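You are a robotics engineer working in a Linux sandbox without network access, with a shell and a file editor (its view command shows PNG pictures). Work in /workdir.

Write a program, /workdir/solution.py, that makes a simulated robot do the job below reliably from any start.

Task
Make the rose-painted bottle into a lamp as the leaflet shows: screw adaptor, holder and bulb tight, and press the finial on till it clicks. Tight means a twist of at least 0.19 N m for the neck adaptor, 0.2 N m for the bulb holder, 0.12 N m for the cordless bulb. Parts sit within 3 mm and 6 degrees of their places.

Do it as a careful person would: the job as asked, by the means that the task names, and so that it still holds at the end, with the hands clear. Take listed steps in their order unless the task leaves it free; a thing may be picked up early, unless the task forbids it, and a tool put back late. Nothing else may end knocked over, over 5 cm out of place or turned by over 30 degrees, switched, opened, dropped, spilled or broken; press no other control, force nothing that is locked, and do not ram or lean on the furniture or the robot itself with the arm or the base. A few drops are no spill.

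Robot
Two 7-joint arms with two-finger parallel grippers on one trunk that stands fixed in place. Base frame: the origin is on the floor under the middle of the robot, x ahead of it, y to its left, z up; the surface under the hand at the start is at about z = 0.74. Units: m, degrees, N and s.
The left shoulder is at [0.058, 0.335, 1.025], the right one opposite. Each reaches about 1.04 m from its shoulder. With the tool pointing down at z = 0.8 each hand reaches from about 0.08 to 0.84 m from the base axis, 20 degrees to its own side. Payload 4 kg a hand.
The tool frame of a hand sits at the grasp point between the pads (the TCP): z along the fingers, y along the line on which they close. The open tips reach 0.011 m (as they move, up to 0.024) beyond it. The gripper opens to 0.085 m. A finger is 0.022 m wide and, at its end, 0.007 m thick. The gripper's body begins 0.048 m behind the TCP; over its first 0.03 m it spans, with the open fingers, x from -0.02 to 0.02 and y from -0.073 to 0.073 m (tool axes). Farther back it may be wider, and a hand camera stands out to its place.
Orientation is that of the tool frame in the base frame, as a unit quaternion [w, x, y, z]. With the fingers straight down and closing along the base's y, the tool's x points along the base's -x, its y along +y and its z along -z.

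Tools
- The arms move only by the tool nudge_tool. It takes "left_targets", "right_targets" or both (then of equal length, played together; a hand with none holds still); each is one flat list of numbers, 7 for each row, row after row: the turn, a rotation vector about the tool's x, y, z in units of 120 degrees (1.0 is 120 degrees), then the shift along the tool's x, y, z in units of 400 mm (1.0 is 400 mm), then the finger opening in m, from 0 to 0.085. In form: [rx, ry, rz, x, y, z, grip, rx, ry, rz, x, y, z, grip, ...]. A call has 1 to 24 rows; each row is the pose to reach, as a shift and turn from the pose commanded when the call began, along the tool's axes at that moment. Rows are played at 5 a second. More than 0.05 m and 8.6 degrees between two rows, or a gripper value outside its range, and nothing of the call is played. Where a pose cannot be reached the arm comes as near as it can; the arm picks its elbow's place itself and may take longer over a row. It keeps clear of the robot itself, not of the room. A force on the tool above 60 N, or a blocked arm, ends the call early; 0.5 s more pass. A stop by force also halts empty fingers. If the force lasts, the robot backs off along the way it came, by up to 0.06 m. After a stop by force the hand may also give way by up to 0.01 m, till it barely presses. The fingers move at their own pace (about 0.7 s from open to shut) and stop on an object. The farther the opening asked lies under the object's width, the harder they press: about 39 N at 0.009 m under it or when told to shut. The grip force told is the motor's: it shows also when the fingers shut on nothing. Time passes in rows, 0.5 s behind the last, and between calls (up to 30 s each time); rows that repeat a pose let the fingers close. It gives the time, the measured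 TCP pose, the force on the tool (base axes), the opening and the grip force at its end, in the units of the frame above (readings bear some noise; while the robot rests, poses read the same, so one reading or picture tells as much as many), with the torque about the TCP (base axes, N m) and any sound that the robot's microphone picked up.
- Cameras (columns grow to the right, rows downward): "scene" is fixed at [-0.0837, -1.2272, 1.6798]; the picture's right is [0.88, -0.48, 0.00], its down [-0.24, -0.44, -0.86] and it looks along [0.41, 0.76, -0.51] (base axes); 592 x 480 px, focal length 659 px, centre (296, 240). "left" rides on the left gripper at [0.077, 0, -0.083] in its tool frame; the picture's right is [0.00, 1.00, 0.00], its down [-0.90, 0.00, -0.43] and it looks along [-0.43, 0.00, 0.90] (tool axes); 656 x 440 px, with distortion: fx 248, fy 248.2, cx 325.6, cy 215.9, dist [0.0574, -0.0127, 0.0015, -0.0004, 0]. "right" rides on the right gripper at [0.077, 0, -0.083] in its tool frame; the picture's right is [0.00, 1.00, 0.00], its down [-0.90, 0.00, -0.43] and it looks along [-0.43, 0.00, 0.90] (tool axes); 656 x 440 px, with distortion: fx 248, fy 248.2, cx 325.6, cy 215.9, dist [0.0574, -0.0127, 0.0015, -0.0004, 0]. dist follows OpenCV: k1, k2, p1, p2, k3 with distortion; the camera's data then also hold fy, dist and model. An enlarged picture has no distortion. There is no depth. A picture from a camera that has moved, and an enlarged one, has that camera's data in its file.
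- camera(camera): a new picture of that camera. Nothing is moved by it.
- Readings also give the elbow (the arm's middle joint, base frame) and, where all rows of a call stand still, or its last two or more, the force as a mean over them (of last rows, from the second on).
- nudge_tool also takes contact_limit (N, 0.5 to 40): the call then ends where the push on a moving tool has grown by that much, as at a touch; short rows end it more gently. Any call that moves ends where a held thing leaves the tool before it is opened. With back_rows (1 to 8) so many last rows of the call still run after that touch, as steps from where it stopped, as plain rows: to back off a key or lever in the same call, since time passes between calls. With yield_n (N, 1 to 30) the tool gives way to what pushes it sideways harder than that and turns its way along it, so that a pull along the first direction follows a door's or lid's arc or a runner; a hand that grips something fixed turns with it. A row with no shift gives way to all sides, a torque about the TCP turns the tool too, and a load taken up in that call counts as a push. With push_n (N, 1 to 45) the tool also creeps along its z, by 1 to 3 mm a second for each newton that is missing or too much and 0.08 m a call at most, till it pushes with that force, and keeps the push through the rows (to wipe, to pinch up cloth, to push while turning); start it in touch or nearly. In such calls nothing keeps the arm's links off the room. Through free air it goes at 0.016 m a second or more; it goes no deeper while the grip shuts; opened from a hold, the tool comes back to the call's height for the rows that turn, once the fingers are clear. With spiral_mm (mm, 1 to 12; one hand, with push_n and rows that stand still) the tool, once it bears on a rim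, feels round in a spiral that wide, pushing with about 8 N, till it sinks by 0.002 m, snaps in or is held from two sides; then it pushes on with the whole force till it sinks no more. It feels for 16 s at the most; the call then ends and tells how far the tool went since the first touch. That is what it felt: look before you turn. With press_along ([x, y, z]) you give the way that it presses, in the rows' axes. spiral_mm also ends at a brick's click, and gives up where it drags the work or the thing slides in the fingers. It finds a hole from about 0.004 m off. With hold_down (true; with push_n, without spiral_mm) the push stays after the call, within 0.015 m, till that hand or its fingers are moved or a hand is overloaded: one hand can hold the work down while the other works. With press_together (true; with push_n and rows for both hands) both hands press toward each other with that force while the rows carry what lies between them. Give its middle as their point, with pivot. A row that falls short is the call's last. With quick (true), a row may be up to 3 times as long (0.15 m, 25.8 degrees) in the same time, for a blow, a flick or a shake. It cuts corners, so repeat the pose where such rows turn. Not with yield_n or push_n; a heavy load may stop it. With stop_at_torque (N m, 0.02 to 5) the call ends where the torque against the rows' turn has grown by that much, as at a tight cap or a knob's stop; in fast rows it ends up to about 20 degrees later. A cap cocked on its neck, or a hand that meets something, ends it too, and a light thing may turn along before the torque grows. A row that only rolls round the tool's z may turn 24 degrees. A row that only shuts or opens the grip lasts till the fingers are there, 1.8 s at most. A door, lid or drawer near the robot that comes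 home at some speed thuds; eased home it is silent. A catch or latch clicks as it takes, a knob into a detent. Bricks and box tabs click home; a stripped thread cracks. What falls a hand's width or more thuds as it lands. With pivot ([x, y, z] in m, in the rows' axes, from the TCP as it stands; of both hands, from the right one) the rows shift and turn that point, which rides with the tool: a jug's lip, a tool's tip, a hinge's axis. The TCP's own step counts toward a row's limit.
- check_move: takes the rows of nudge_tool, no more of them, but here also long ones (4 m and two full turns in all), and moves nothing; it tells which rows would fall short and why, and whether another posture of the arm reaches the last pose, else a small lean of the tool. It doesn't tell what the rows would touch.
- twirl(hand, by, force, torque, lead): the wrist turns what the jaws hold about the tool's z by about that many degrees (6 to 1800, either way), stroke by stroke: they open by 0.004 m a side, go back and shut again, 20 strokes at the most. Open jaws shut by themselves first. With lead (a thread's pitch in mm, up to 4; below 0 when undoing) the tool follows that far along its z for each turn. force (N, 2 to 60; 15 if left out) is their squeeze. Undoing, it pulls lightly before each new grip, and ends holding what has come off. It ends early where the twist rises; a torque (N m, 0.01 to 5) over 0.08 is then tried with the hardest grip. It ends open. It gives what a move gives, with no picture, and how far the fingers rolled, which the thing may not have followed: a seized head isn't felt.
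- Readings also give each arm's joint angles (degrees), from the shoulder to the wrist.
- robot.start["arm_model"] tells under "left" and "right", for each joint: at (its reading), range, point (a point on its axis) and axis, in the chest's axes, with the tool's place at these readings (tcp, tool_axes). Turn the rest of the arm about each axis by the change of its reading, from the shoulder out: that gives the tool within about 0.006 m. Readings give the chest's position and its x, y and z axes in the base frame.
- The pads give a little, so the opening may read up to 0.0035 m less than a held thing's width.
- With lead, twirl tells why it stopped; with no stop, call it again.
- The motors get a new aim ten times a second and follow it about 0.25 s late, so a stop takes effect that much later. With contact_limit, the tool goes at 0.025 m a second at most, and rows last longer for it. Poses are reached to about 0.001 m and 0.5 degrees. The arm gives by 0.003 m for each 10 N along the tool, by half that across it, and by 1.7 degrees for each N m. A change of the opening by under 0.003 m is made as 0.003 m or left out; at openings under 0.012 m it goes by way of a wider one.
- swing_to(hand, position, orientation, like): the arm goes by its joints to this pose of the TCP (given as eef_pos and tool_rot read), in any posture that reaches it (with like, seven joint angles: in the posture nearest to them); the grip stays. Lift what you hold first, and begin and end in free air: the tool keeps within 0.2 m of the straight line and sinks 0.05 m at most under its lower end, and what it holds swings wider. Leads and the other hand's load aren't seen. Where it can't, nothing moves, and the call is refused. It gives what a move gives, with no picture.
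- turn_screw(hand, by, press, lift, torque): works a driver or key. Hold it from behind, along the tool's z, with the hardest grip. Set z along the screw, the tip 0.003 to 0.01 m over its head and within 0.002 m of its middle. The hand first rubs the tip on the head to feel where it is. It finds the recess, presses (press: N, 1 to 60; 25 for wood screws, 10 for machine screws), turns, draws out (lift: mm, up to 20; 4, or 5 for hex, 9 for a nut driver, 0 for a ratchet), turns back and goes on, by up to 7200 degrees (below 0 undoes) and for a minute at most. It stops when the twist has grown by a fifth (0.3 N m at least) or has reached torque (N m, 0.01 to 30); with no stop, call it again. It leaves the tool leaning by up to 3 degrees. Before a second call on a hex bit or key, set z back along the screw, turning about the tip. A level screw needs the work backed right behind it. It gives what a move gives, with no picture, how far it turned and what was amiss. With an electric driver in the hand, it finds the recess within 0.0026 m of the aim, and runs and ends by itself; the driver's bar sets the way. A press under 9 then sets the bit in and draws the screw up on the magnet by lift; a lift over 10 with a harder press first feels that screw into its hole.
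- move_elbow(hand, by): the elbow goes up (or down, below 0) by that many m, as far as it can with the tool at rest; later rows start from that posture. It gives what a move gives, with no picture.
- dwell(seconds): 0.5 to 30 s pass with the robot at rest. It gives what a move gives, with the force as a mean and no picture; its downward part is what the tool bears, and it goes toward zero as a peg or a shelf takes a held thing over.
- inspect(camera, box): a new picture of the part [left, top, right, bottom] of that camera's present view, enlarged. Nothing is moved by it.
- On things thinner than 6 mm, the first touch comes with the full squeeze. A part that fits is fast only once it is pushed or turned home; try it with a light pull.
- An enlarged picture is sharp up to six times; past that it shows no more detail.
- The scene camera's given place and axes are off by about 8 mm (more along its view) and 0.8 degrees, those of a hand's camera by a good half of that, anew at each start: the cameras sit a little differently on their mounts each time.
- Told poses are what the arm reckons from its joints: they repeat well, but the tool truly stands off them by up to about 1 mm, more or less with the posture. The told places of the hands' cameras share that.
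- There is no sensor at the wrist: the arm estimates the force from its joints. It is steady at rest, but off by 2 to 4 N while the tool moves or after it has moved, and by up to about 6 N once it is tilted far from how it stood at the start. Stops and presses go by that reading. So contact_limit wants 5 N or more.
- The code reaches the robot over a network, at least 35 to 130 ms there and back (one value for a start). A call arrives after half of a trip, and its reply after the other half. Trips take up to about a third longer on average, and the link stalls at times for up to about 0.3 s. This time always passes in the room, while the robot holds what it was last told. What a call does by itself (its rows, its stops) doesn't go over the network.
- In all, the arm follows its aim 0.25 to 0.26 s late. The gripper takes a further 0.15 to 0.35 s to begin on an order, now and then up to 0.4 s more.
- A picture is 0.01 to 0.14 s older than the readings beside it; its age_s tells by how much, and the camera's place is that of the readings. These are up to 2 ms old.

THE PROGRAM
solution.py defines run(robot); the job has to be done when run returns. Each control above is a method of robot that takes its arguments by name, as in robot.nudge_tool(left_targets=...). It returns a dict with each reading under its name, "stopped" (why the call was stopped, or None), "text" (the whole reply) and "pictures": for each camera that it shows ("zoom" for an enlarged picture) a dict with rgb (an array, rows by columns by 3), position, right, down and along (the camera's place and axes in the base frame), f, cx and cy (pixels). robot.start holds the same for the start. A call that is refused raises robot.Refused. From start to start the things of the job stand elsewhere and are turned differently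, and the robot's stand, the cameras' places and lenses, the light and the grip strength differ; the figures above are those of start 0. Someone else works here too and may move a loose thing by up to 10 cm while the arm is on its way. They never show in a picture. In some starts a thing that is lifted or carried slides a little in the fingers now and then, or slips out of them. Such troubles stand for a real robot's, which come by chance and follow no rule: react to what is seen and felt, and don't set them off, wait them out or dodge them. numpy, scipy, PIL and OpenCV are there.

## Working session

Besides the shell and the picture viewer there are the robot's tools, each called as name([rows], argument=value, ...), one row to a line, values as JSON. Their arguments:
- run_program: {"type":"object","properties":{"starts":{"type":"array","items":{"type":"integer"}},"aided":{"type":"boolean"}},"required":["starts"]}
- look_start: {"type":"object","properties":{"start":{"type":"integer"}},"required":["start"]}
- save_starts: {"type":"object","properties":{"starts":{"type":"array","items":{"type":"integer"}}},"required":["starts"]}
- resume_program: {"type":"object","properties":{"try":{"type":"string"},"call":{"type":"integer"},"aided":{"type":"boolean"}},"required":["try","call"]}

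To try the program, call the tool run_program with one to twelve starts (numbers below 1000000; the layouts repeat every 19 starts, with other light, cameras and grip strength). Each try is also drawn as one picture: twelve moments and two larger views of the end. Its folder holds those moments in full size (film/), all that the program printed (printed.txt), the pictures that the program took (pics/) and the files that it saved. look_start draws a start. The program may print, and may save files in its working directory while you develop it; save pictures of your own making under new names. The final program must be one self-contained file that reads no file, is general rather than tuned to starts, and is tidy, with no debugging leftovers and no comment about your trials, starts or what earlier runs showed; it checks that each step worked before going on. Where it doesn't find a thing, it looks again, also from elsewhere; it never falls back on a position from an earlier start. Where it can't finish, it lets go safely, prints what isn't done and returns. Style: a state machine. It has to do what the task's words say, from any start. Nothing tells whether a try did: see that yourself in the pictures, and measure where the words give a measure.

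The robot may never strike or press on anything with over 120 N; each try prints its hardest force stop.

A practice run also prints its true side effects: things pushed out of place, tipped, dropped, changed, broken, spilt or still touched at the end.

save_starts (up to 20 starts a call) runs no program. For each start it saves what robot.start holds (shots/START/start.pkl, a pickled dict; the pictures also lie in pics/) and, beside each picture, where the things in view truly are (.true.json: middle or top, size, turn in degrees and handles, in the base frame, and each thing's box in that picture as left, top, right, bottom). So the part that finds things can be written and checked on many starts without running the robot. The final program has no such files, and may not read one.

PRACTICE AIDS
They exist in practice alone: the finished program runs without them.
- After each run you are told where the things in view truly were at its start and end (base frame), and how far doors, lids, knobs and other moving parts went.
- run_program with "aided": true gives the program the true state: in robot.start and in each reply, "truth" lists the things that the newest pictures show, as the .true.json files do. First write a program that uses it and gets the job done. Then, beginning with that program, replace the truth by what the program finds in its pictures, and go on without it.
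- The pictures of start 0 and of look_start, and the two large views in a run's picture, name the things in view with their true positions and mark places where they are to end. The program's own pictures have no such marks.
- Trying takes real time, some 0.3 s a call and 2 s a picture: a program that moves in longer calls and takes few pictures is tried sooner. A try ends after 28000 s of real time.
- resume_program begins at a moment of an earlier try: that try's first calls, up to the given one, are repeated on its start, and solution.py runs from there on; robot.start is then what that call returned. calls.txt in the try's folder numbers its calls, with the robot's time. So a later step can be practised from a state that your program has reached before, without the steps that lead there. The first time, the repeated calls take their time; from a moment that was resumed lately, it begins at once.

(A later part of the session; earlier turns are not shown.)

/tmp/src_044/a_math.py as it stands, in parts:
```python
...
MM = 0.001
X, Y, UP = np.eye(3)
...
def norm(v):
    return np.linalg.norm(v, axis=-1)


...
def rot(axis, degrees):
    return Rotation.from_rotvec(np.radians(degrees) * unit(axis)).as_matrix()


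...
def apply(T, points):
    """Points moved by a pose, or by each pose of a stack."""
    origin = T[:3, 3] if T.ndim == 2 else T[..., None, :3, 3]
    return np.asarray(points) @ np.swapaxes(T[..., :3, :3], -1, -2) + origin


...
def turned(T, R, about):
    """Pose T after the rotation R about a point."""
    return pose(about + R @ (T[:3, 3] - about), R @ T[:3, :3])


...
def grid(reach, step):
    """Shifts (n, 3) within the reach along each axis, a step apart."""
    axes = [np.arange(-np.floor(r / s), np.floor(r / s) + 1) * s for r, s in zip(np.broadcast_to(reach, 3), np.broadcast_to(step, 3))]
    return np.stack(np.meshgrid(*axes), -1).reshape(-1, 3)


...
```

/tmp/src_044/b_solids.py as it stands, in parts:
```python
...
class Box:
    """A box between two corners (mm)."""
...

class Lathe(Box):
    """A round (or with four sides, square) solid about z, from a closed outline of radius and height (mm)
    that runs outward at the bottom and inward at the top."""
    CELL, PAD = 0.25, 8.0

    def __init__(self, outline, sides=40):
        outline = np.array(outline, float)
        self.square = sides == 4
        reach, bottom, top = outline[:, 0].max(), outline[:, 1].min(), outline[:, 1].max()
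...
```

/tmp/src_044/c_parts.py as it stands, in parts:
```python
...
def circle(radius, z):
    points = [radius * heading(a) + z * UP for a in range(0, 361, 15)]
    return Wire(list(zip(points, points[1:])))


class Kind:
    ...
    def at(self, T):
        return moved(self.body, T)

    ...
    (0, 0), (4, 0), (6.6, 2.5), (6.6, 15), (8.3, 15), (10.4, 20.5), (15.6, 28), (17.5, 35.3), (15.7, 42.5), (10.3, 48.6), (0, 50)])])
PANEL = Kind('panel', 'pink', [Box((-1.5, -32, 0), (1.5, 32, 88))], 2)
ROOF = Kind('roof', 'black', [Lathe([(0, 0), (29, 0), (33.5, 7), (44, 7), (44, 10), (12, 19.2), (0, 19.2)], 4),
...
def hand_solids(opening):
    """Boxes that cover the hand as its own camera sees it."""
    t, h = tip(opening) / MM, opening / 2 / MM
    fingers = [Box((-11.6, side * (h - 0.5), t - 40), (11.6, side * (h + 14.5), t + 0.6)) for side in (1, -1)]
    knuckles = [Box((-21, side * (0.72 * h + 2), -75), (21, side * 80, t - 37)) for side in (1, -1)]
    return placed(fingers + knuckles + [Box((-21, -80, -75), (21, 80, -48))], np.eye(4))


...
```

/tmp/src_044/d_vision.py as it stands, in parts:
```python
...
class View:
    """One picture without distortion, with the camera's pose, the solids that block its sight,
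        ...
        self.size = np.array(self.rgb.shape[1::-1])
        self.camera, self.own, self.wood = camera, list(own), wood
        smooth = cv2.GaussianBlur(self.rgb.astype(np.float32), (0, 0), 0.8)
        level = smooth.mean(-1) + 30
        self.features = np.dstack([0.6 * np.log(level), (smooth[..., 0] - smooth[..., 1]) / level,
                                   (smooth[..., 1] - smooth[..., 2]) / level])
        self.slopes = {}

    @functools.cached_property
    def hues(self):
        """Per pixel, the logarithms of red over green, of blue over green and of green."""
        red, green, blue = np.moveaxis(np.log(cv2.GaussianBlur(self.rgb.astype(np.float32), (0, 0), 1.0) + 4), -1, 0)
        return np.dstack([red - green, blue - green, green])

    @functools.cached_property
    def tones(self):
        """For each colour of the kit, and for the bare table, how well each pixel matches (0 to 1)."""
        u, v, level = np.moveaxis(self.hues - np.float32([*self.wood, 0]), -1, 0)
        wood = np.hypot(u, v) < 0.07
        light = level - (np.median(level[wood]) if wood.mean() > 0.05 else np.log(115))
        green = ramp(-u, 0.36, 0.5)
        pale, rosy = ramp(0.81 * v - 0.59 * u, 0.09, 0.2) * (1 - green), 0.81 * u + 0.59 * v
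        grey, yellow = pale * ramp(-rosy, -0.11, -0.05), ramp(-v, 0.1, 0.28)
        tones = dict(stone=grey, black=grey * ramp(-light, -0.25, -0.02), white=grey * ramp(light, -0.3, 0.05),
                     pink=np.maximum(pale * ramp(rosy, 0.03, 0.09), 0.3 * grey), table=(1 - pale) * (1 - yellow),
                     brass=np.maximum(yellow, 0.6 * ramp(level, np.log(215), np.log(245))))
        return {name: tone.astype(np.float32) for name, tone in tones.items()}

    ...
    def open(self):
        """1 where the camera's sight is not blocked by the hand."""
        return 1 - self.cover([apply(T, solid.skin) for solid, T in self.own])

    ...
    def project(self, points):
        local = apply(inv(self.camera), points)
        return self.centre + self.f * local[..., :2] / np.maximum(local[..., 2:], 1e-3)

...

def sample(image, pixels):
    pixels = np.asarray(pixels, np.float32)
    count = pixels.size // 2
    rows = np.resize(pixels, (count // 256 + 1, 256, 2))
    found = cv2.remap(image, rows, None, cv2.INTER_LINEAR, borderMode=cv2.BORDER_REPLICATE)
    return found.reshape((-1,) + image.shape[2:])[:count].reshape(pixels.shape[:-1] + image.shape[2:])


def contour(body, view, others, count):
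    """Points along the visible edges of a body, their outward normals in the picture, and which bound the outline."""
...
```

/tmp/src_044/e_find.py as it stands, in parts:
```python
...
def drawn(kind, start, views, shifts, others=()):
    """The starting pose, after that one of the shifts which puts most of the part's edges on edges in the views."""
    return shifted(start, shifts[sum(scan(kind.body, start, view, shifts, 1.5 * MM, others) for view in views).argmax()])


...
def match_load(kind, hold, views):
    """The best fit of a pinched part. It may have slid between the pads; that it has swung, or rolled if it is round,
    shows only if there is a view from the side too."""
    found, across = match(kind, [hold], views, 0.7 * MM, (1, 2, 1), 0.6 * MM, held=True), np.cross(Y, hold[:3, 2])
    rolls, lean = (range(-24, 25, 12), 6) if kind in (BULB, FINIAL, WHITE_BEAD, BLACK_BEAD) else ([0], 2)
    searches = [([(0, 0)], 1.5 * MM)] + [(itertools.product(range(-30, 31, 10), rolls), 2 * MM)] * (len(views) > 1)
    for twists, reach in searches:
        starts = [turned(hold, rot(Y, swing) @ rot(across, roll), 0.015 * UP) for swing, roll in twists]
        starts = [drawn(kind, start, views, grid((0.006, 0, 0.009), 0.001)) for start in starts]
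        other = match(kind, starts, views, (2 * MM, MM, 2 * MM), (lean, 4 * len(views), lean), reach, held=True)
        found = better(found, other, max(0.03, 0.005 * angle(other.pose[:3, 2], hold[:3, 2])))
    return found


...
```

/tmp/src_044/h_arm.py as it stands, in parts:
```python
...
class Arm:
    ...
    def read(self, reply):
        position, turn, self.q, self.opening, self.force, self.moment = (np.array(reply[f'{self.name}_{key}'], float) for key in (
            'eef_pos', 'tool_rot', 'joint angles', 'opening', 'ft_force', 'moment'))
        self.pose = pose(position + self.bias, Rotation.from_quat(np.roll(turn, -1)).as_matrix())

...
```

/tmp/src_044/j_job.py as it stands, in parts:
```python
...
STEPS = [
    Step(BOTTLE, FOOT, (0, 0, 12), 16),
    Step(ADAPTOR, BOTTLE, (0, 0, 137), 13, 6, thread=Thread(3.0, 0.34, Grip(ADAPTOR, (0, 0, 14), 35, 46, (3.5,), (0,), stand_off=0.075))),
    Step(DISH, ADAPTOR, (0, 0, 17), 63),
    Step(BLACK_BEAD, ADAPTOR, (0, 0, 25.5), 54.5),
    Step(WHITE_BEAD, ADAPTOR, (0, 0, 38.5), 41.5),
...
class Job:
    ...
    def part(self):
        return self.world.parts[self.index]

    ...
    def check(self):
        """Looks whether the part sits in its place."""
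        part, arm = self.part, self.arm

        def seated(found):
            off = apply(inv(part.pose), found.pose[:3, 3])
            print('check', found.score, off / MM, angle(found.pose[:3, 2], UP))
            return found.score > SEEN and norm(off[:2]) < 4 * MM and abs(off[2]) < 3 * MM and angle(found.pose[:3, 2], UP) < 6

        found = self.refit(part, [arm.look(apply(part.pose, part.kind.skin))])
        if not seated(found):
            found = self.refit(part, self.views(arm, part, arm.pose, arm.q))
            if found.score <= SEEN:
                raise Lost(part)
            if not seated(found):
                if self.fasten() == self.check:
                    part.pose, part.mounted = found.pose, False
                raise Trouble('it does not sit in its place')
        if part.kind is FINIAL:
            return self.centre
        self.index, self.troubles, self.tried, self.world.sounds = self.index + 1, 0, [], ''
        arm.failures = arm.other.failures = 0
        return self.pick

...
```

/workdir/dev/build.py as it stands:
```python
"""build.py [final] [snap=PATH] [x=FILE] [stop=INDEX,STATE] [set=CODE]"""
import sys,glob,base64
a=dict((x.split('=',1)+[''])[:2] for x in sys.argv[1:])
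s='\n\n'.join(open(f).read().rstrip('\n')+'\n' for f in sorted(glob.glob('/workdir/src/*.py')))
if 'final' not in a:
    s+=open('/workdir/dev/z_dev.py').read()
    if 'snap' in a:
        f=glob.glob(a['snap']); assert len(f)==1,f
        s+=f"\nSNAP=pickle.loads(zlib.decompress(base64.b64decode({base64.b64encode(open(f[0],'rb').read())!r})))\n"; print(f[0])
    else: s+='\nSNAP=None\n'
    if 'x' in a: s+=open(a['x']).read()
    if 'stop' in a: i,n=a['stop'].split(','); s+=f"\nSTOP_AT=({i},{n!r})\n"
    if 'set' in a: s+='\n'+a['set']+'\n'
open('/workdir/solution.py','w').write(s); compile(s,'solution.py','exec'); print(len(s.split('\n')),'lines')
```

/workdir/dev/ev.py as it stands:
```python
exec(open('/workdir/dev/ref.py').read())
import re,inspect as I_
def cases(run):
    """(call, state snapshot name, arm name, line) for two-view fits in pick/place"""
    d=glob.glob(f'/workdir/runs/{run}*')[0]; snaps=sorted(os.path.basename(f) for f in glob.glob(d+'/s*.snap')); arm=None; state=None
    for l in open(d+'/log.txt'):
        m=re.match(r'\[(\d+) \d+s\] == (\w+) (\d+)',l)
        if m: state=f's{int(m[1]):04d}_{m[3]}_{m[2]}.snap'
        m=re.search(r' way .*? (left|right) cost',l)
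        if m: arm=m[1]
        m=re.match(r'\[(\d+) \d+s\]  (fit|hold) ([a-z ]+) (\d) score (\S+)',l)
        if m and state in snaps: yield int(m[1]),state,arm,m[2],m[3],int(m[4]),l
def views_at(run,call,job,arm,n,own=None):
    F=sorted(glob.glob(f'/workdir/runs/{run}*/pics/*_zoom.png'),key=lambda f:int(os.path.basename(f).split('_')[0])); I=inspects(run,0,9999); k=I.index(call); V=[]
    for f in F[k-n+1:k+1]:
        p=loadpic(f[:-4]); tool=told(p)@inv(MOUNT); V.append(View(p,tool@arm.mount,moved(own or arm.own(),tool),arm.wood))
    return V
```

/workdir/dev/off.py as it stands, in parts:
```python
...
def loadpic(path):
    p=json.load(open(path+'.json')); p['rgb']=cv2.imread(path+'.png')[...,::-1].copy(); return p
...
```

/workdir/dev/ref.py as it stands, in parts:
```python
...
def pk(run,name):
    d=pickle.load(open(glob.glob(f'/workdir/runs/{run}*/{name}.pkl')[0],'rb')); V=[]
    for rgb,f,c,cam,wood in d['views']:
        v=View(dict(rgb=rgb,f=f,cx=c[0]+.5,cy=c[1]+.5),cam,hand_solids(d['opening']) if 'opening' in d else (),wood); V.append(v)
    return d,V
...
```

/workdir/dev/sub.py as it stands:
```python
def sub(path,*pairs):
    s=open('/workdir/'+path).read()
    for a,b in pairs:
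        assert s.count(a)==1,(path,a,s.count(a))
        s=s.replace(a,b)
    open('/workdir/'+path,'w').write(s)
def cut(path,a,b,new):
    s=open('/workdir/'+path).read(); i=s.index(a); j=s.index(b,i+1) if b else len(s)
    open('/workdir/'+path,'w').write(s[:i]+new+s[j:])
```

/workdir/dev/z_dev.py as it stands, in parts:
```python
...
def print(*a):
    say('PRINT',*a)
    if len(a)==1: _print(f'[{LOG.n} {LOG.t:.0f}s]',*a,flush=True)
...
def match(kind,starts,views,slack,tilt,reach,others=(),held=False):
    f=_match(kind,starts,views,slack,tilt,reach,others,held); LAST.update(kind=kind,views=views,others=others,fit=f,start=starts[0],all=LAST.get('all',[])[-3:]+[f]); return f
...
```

View /workdir/view/a.png

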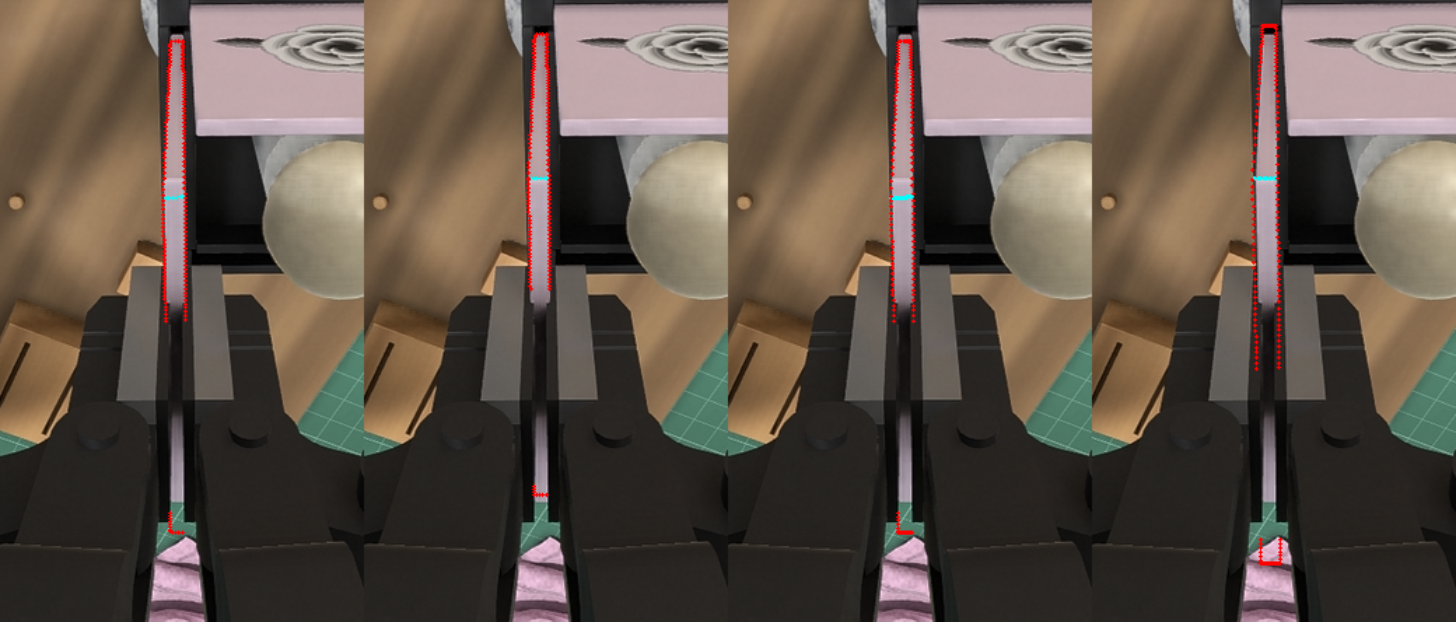

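```bash
cd /workdir; cp -r src /tmp/src_045; python /tmp/r.py > /tmp/r_old 2>&1 &
cd /workdir; cat dev/off.py | head -20; cat > /tmp/h.py <<'E'
exec(open('/workdir/dev/ev.py').read())
import sys
K={s.kind.name:s.kind for s in STEPS}; out={}
for f in sorted(glob.glob('/workdir/runs/04[04]*/h*.pkl')+glob.glob('/workdir/runs/03[89]*/h*.pkl')):
    run=f.split('/')[-2]; d,W=pk(run,os.path.basename(f)[:-4]); k=K[d['kind']]
    if len(W)>1: continue
    m=match_load(k,d['start'],W); out[f[14:]]=(k.name,round(float(m.score),2),((apply(m.pose,k.middle)-apply(d['start'],k.middle))*1e3).round(1))
pickle.dump(out,open(sys.argv[1],'wb'))
E
python /tmp/h.py /tmp/h_old.pkl; wait; wc -l /tmp/r_old
python - <<'E'
exec(open('dev/sub.py').read())
sub('src/b_solids.py',('class Lathe(Box):','''class Sheet(Box):
    """A thin box. Its short edges count many times, since seen edge-on they alone tell how far away it is."""

    def edges(self, eye):
        columns = super().edges(eye)
        return [np.repeat(column, np.where(norm(columns[1] - columns[0]) < 5 * MM, 8, 1), 0) for column in columns]


class Lathe(Box):'''))
sub('src/c_parts.py',("[Box((-1.5, -32, 0), (1.5, 32, 88))]","[Sheet((-1.5, -32, 0), (1.5, 32, 88))]"))
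sub('src/e_find.py',("""    searches = [([(0, 0)], 1.5 * MM)] + [(itertools.product(range(-30, 31, 10), rolls), 2 * MM)] * (len(views) > 1)
    for twists, reach in searches:
        starts = [turned(hold, rot(Y, swing) @ rot(across, roll), 0.015 * UP) for swing, roll in twists]
        starts = [drawn(kind, start, views, grid((0.006, 0, 0.009), 0.001)) for start in starts]
""","""    slides = grid((0.006, 0, 0.009), 0.001)
    searches = [([drawn(kind, hold, views, slides[np.abs(slides[:, 2] - depth) < 3.5 * MM]) for depth in (-6 * MM, 0, 6 * MM)], 1.5 * MM)]
    if len(views) > 1:
        swings = [rot(Y, swing) @ rot(across, roll) for swing in range(-30, 31, 10) for roll in rolls]
        searches.append(([drawn(kind, turned(hold, R, 0.015 * UP), views, slides) for R in swings], 2 * MM))
    for starts, reach in searches:
"""))
E
python /tmp/r.py > /tmp/r_new 2>&1 &
python /tmp/h.py /tmp/h_new.pkl; wait; diff /tmp/r_old /tmp/r_new | cut -c1-170; python - <<'E'
import pickle,numpy as np
a,b=(pickle.load(open(f'/tmp/h_{n}.pkl','rb')) for n in('old','new'))
print(len(a))
for k in a:
    if np.abs(a[k][2]-b[k][2]).max()>0.7: print(k,*a[k],*b[k][1:])
E
```

```text
import glob,pickle,json,time,sys,os
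for f in sorted(glob.glob('/workdir/src/*.py')): exec(compile(open(f).read(),f,'exec'))
np.set_printoptions(precision=4, suppress=True, linewidth=170)
def told(p): return pose(p['position'],Rotation.from_matrix(np.array([p['right'],p['down'],p['along']]).T).as_matrix())
NOM=pose((0.0768,0,-0.0824),Rotation.from_matrix(np.array([[0,1,0],[-0.9030,0,-0.4296],[-0.4296,0,0.9030]]).T).as_matrix())
def fixT(x): return pose(np.array(x[3:6])*MM,Rotation.from_rotvec(np.array(x[:3])*1e-3).as_matrix())
def survey_log(s): return pickle.load(open(glob.glob(f'/workdir/runs/0[01][089]_start{s}/log.pkl')[-1],'rb'))
def loadpic(path):
    p=json.load(open(path+'.json')); p['rgb']=cv2.imread(path+'.png')[...,::-1].copy(); return p
def overlay(view,body,others=(),img=None,col=(255,0,0),gamma=1.0,count=500):
    im=(255*(view.rgb/255.)**gamma).astype(np.uint8) if img is None else img
    pts,n,rim=contour(body,view,others,count)
    for p,r in zip(view.project(pts),rim): cv2.circle(im,(int(round(p[0])),int(round(p[1]))),0,col if r else (0,255,255),-1)
    return im
def mont(ims,cols,path='/workdir/view/a.png',sc=1.0):
    L=[cv2.resize(i,None,fx=sc,fy=sc,interpolation=cv2.INTER_AREA) if sc!=1 else i for i in ims]
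    h=max(i.shape[0] for i in L); w=max(i.shape[1] for i in L)
    L=[cv2.copyMakeBorder(i,0,h-i.shape[0],0,w-i.shape[1],0) for i in L]
    while len(L)%cols: L.append(np.zeros_like(L[0]))
    cv2.imwrite(path,np.vstack([np.hstack(L[i:i+cols]) for i in range(0,len(L),cols)])[...,::-1])
23 /tmp/r_old
5c5,6
< 8_start6 558 panel 2nd old [-1.  -0.2  0.5] [1.1 7.4 0.4] new [-0.1 -0.  -0.1] [0.1 0.2 0. ] 0.91
---
> 8_start6 427 bulb 1st old [ 0.   0.  -0.7] [ 0.2 -1.7  0.5] new [ 0.1  0.  -0.9] [ 0.1 -2.1  0.4] 0.82
> 8_start6 558 panel 2nd old [-1.  -0.2  0.5] [1.1 7.4 0.4] new [-0.2 -0.   0. ] [ 0.1  0.2 -0. ] 0.93
8,9c9,11
< 9_start5 704 roof 2nd old [-0.7  0.   3.6] [-0.3 -3.1  2.8] new [-0.8  0.   3.7] [-0.3 -3.   2.8] 0.68
< 9_start7 424 shade base 2nd old [-0.1  0.   3. ] [1.2 0.5 0.1] new [-0.2  0.1  3.1] [1.2 0.4 0.1] 0.77
---
> 9_start5 583 panel 2nd old [0.8 0.  0.2] [ 0.  -0.9 -0.1] new [-0.4  0.   3.4] [ 0.  -0.4 -0.1] 0.93
> 9_start5 704 roof 2nd old [-0.7  0.   3.6] [-0.3 -3.1  2.8] new [-0.6  0.   3.5] [-0.3 -3.1  2.9] 0.68
> 9_start7 424 shade base 2nd old [-0.1  0.   3. ] [1.2 0.5 0.1] new [-0.1  0.1  3.1] [1.3 0.4 0.1] 0.76
12,14c14,16
< 9_start8 363 bulb holder 2nd old [-1.   0.   3.7] [-0.1  0.2 -0. ] new [-0.1 -0.   2.8] [-0.1  0.5  0.1] 0.87
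< 9_start8 579 panel 2nd old [-1.6  0.   7.1] [0.2 1.  0. ] new [-2.5  0.   9. ] [0.2 1.  0.1] 0.93
< 9_start8 631 panel 2nd old [ 0.6 -0.4 -0.1] [0.6 0.8 0.2] new [0.  0.  0.1] [0.  0.1 0.1] 0.97
---
> 9_start8 363 bulb holder 2nd old [-1.   0.   3.7] [-0.1  0.2 -0. ] new [-0.  -0.   2.7] [-0.2  0.5  0.2] 0.88
> 9_start8 579 panel 2nd old [-1.6  0.   7.1] [0.2 1.  0. ] new [-0.8 -0.   6.3] [0.2 1.5 0. ] 0.93
> 9_start8 631 panel 2nd old [ 0.6 -0.4 -0.1] [0.6 0.8 0.2] new [0.  0.  0.1] [0.  0.1 0.1] 0.95
16c18
< 9_start10 570 panel 2nd old [ 5.8  0.4 -7.1] [-0.9 18.8 -0.3] new [0.1 0.1 0. ] [-0.1 -0.  -0.1] 0.92
---
> 9_start10 570 panel 2nd old [ 5.8  0.4 -7.1] [-0.9 18.8 -0.3] new [0.  0.1 0. ] [-0.2 -0.  -0.1] 0.93
20,22c22,26
< 9_start13 420 bulb 1st old [ 1.  -0.  -1.2] [-0.   0.6  0.1] new [ 0.8 -0.  -0.9] [-0.6  0.6  0.2] 0.75
< 9_start13 553 panel 2nd old [0.9 0.5 0.2] [-0.4  0.6 -0.3] new [0.2 0.1 0.1] [ 0.2 -0.2 -0.2] 0.92
< 9_start13 635 panel 2nd old [1.  0.5 0.2] [-0.7  1.2 -0.2] new [0.2 0.  0.1] [ 0.   0.3 -0.1] 0.93
---
> 9_start11 658 panel 2nd old [ 0.6 -0.1  0.1] [0.1 0.7 0. ] new [ 2.6 -0.2 -2.1] [ 0.   1.6 -0.1] 0.94
> 9_start13 420 bulb 1st old [ 1.  -0.  -1.2] [-0.   0.6  0.1] new [ 1.  -0.  -1.3] [ 0.1  0.8 -0. ] 0.75
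> 9_start13 553 panel 2nd old [0.9 0.5 0.2] [-0.4  0.6 -0.3] new [0.3 0.1 0. ] [ 0.2 -0.2 -0.3] 0.93
> 9_start13 635 panel 2nd old [1.  0.5 0.2] [-0.7  1.2 -0.2] new [ 0.2 -0.   0.1] [ 0.   0.3 -0.1] 0.87
> 9_start13 686 panel 1st old [-0.4  0.  -0.1] [-0.3  0.1 -0.1] new [ 0.5  0.1 -0.9] [-0.3  0.  -0.1] 0.92
23a28
> 9_start28 218 black bead 2nd old [ 0.6  0.1 -0.6] [-0.1  0.8  0. ] new [ 1.3  0.2 -1.7] [-1.1  1.8  0.3] 0.84
31
039_start8/h0579.pkl panel 0.93 [-2.5  0.   9. ] 0.93 [-0.8 -0.   6.3]
040_start14/h0544.pkl panel 0.92 [-2.2  0.1  9.2] 0.95 [ 0.1 -0.1  3.4]
040_start14/h0725.pkl panel 0.75 [-1.3 -0.1  9. ] 0.84 [ 0.6 -0.2  7.2]
040_start15/h0233.pkl white bead 0.83 [-2.1 -0.  -0.5] 0.84 [-1.4 -0.  -1.4]
040_start17/h0272.pkl black bead 0.83 [-0.1 -0.  -1.6] 0.83 [ 0.6 -0.  -2.4]
044_start20/h0629.pkl panel 0.92 [-0.9  0.2  6.5] 0.94 [ 1.3 -0.1  0.3]
044_start22/h0542.pkl panel 0.91 [-1.6 -0.1  1.9] 0.94 [ 0.5 -0.1  0.8]
044_start22/h0657.pkl panel 0.94 [-0.9  0.   8.9] 0.95 [0.  0.1 6.5]
044_start23/h0558.pkl panel 0.98 [-1.  -0.   6.1] 0.95 [ 1.1 -0.   3.7]
044_start25/h0282.pkl black bead 0.77 [-0.9  0.1  3.2] 0.79 [-0.3  0.1  2.4]
044_start27/h0588.pkl panel 0.88 [-1.3  0.1  2.2] 0.88 [0.2 0.  1. ]
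044_start29/h0512.pkl panel 0.91 [-2.5  0.   0.4] 0.95 [-0.6  0.  -1.1]
044_start29/h0686.pkl panel 0.95 [-0.6 -0.1  8.9] 0.98 [ 0.1 -0.1  6.7]
```

```bash
cd /workdir; cat > /tmp/s.py <<'E'
exec(open('/workdir/dev/ev.py').read())
C=pickle.load(open('/workdir/dev/holdcases.pkl','rb')); K={s.kind.name:s.kind for s in STEPS}; ims=[]
for c in C:
    if (c['run'][2:],c['call']) in (('9_start5',583),('9_start11',658),('9_start13',635)):
        k=K[c['kind']]; v=View(loadpic(c['pic']),c['mount'],hand_solids(c['opening']),c['wood']); H=c['start']
        f0=match(k, [H], [v], 0.7 * MM, (1, 2, 1), 0.6 * MM, held=True); f=match_load(k,H,[v]); print(f0.score,f.score)
        for T in (f0.pose,f.pose):
            im=v.rgb.copy(); pts,n,rim=contour(PANEL.at(T),v,[],300)
            for p,r in zip(v.project(pts),rim): cv2.circle(im,(int(round(p[0])),int(round(p[1]))),0,(255,0,0) if r else (0,255,255),-1)
            ims.append(im[:,270:385])
cv2.imwrite('/workdir/view/a.png',cv2.resize(np.hstack(ims)[...,::-1],None,fx=2,fy=2))
E
python /tmp/s.py
```

```text
0.8833087793182083 0.9263613644651348
0.7908157609545725 0.9403135304332856
0.8668955110704777 0.8668955110704777
```

View /workdir/view/a.png

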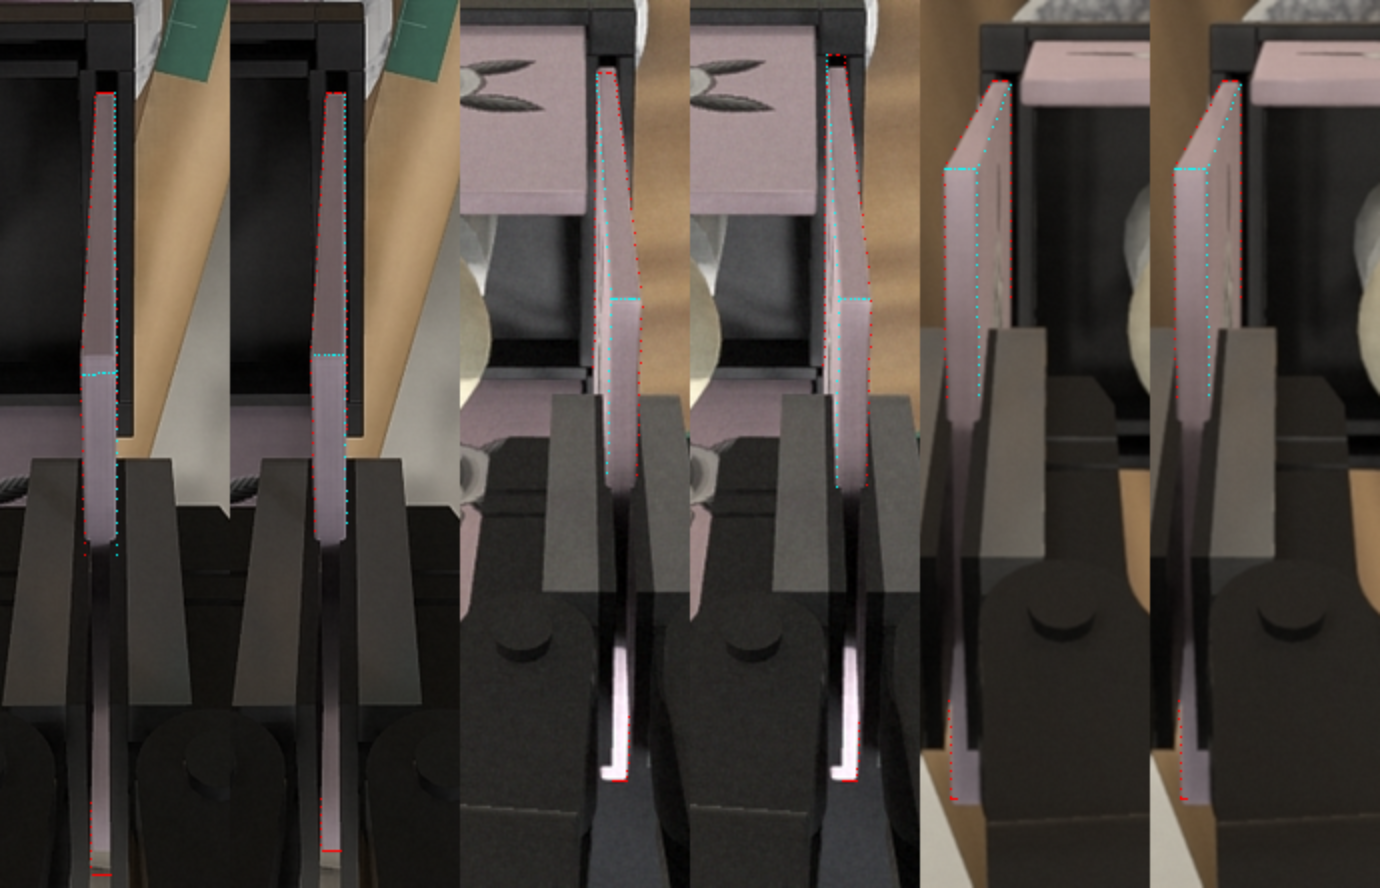

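```bash
cd /workdir; python - <<'E'
exec(open('dev/sub.py').read())
sub('src/e_find.py',("""    searches = [([drawn(kind, hold, views, slides[np.abs(slides[:, 2] - depth) < 3.5 * MM]) for depth in (-6 * MM, 0, 6 * MM)], 1.5 * MM)]
""","""    searches = [([hold], 1.5 * MM),
                ([drawn(kind, hold, views, slides[np.abs(slides[:, 2] - depth) < 3.5 * MM]) for depth in (-6 * MM, 0, 6 * MM)], 1.5 * MM)]
"""))
E
python /tmp/r.py > /tmp/r_new2 2>&1 &
python /tmp/h.py /tmp/h_new2.pkl; wait; diff /tmp/r_new /tmp/r_new2 | cut -c1-170; python - <<'E'
import pickle,numpy as np
a,b=(pickle.load(open(f'/tmp/h_{n}.pkl','rb')) for n in('new','new2'))
print(len(a))
for k in a:
    if np.abs(a[k][2]-b[k][2]).max()>0.5: print(k,*a[k],*b[k][1:])
E
grep -n "tones\|hues\|\.open\b" src/*.py | cut -c1-210
```

```text
5d4
< 8_start6 427 bulb 1st old [ 0.   0.  -0.7] [ 0.2 -1.7  0.5] new [ 0.1  0.  -0.9] [ 0.1 -2.1  0.4] 0.82
9,10c8
< 9_start5 583 panel 2nd old [0.8 0.  0.2] [ 0.  -0.9 -0.1] new [-0.4  0.   3.4] [ 0.  -0.4 -0.1] 0.93
< 9_start5 704 roof 2nd old [-0.7  0.   3.6] [-0.3 -3.1  2.8] new [-0.6  0.   3.5] [-0.3 -3.1  2.9] 0.68
---
> 9_start5 704 roof 2nd old [-0.7  0.   3.6] [-0.3 -3.1  2.8] new [-0.5  0.   3.2] [-0.5 -3.2  2.7] 0.67
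14c12
< 9_start8 363 bulb holder 2nd old [-1.   0.   3.7] [-0.1  0.2 -0. ] new [-0.  -0.   2.7] [-0.2  0.5  0.2] 0.88
---
> 9_start8 363 bulb holder 2nd old [-1.   0.   3.7] [-0.1  0.2 -0. ] new [ 0.2 -0.   2.4] [-0.2  0.5  0.1] 0.88
22,23c20,21
< 9_start11 658 panel 2nd old [ 0.6 -0.1  0.1] [0.1 0.7 0. ] new [ 2.6 -0.2 -2.1] [ 0.   1.6 -0.1] 0.94
< 9_start13 420 bulb 1st old [ 1.  -0.  -1.2] [-0.   0.6  0.1] new [ 1.  -0.  -1.3] [ 0.1  0.8 -0. ] 0.75
---
> 9_start11 658 panel 2nd old [ 0.6 -0.1  0.1] [0.1 0.7 0. ] new [ 0.9 -0.1 -0.8] [0.  0.6 0. ] 0.94
> 9_start13 420 bulb 1st old [ 1.  -0.  -1.2] [-0.   0.6  0.1] new [ 1.1 -0.  -1.3] [-0.6  0.8  0.1] 0.75
24a23
> 9_start13 626 panel 1st old [-0.1  0.  -0. ] [-0.4 -0.1 -0.1] new [ 0.5  0.1 -0.9] [-0.4  0.1 -0.1] 0.9
26d24
< 9_start13 686 panel 1st old [-0.4  0.  -0.1] [-0.3  0.1 -0.1] new [ 0.5  0.1 -0.9] [-0.3  0.  -0.1] 0.92
28c26
< 9_start28 218 black bead 2nd old [ 0.6  0.1 -0.6] [-0.1  0.8  0. ] new [ 1.3  0.2 -1.7] [-1.1  1.8  0.3] 0.84
---
> 9_start28 218 black bead 2nd old [ 0.6  0.1 -0.6] [-0.1  0.8  0. ] new [ 0.9  0.2 -1.1] [-0.8  1.2  0.5] 0.82
31
src/d_vision.py:22:    def hues(self):
src/d_vision.py:28:    def tones(self):
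src/d_vision.py:30:        u, v, level = np.moveaxis(self.hues - np.float32([*self.wood, 0]), -1, 0)
src/d_vision.py:36:        tones = dict(stone=grey, black=grey * ramp(-light, -0.25, -0.02), white=grey * ramp(light, -0.3, 0.05),
src/d_vision.py:39:        return {name: tone.astype(np.float32) for name, tone in tones.items()}
src/d_vision.py:58:        return pixels, self.within(pixels) * sample(self.open, pixels)
src/d_vision.py:178:            gap, strength = find_edges(view, view.project(points), normals, width, colour and (view.tones[colour], rim))
src/e_find.py:11:    grey = np.median(sample(view.hues, view.project(apply(found.pose, faces))), 0)[:2]
src/e_find.py:17:    hues = np.concatenate([view.hues[::4, ::4, :2].reshape(-1, 2) for view in views])
src/e_find.py:20:        near = hues[norm(hues - wood) < reach]
src/e_find.py:35:        total, weight = total + seen * sample(view.tones[colour], pixels), weight + seen
src/e_find.py:68:            outer += list(sample(view.tones[kind.colour], beside))
src/e_find.py:69:            table += list(sample(view.tones['table'], beside))
src/e_find.py:70:            inner += list((sample(view.tones[kind.colour], pixels - step) - 0.5 * sample(view.tones['table'], pixels - step))[rim])
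src/e_find.py:159:        pinks = [view.tones['pink'] * (1 - view.cover([apply(T, solid.skin) for solid, T in known[len(BOARD):]])) for view in near]
src/g_world.py:52:            bare = cv2.morphologyEx((view.tones['table'] > 0.5).astype(np.float32), cv2.MORPH_OPEN, np.ones((7, 7)))
```

```bash
cd /workdir; python - <<'E'
exec(open('dev/sub.py').read())
sub('src/d_vision.py',("    @functools.cached_property\n    def hues(self):","    def hues(self):"),
("how well each pixel matches (0 to 1).","how well each pixel matches (0 to 255)."),
("self.hues - np","self.hues() - np"),
("{name: tone.astype(np.float32) for","{name: np.rint(255 * tone).astype(np.uint8) for"),
("def sample(image, pixels):\n","def sample(image, pixels):\n    \"\"\"An image's values at the pixels; those of an 8-bit image are scaled to run from 0 to 1.\"\"\"\n"),
("borderMode=cv2.BORDER_REPLICATE)\n    return found.reshape","borderMode=cv2.BORDER_REPLICATE)\n    found = found / np.float32(255) if image.dtype == np.uint8 else found\n    return found.reshape"))
sub('src/e_find.py',("sample(view.hues,","sample(view.hues(),"),("view.hues[::4","view.hues()[::4"))
sub('src/g_world.py',("view.tones['table'] > 0.5","view.tones['table'] > 127"))
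sub('src/j_job.py',("def seated(found):","def seated(found, below):"),("abs(off[2]) < 3 * MM and","-below < off[2] < 3 * MM and"),
("""apply(part.pose, part.kind.skin))])
        if not seated(found):""","""apply(part.pose, part.kind.skin))])
        if not seated(found, 3 * MM):"""),("            if not seated(found):","            if not seated(found, 8 * MM):"))
import re,glob
for f in glob.glob('src/*.py'):
    s=open(f).read(); s=re.sub(r"(?m)^(\s*print\('(entry|rest|check|grasp|press|shade|roof off)',.*\))$",r"\1  # dev",s); open(f,'w').write(s)
sub('dev/build.py',("if 'final' not in a:","if 'final' in a: s=''.join(l for l in s.splitlines(True) if not l.rstrip().endswith('# dev'))\nelse:"))
E
grep -n "print(" src/*.py | cut -c1-150; python dev/build.py final; python -m pyflakes solution.py 2>&1 | head; awk 'length>140' solution.py | wc -l; grep -n '#' solution.py | cut -c1-160
```

```text
src/e_find.py:40:def footprint(kind, tilt, yaw):
src/e_find.py:129:    answers = np.array([cv2.filter2D(shown, -1, footprint(kind, tilt, yaw), borderType=cv2.BORDER_CONSTANT) for yaw in yaws])
src/h_arm.py:115:        print('grasp', self.opening / MM, self.force)  # dev
src/j_job.py:58:                print(f'step {self.index + 1}: {trouble}')
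src/j_job.py:203:            print('entry', height() / MM, step.rise / MM, arm.force)  # dev
src/j_job.py:214:        print('rest', height() / MM, step.rest / MM, arm.force)  # dev
src/j_job.py:259:                    print('press', force, (arm.pose[:3, 3] - over[:3, 3]) / MM, arm.force)  # dev
src/j_job.py:272:            print('check', found.score, off / MM, angle(found.pose[:3, 2], UP))  # dev
src/j_job.py:299:        print('roof off', off / MM, spin)  # dev
src/j_job.py:345:        print('Not done:', ', '.join(step.kind.name for step in STEPS[self.index:]))
src/j_job.py:450:        print('shade', lean / MM, np.array(errors) * (1000, 1))  # dev
1998 lines
python3.13: No module named pyflakes
2
24:# ---------------------------------------------------------------- geometry
134:# ---------------------------------------------------------------- solids
305:# ---------------------------------------------------------------- the kit and the hand
357:# The board, seen from its middle with x away from the robot: plate, panel rack, bulb stand and peg.
412:# ---------------------------------------------------------------- pictures and model fits
610:# ---------------------------------------------------------------- finding things
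811:# ---------------------------------------------------------------- kinematics
883:# ---------------------------------------------------------------- what is known of the table
966:# ---------------------------------------------------------------- the arms
1019:    # Straight moves
1058:    # The hand
1089:    # Pictures
1125:    # Clearance
1155:    # Postures and paths
1294:# ---------------------------------------------------------------- grasps
1433:# ---------------------------------------------------------------- the job
1461:# The tilts at which each kind may rest on the table, the usual one first.
1466:# The shut fingers wait 12 mm over the finial, with their tips or with their sides.
1515:    # States
1780:    # Looking
1809:            # A panel topples with its top away from where it fell.
1912:    # Handling
```

```bash
cd /workdir; awk 'length>140' solution.py; python dev/build.py
```

```text
                if (a, b) not in checked and not free(np.linspace(nodes[a], nodes[b], 2 + int(np.abs(nodes[a] - nodes[b]).max() / 2))).all():
        short = [(yaw, np.flatnonzero(tilts == tilt)[cost[yaw, tilts == tilt].argmin()]) for yaw in range(len(tools)) for tilt in set(tilts)]
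2144 lines
```

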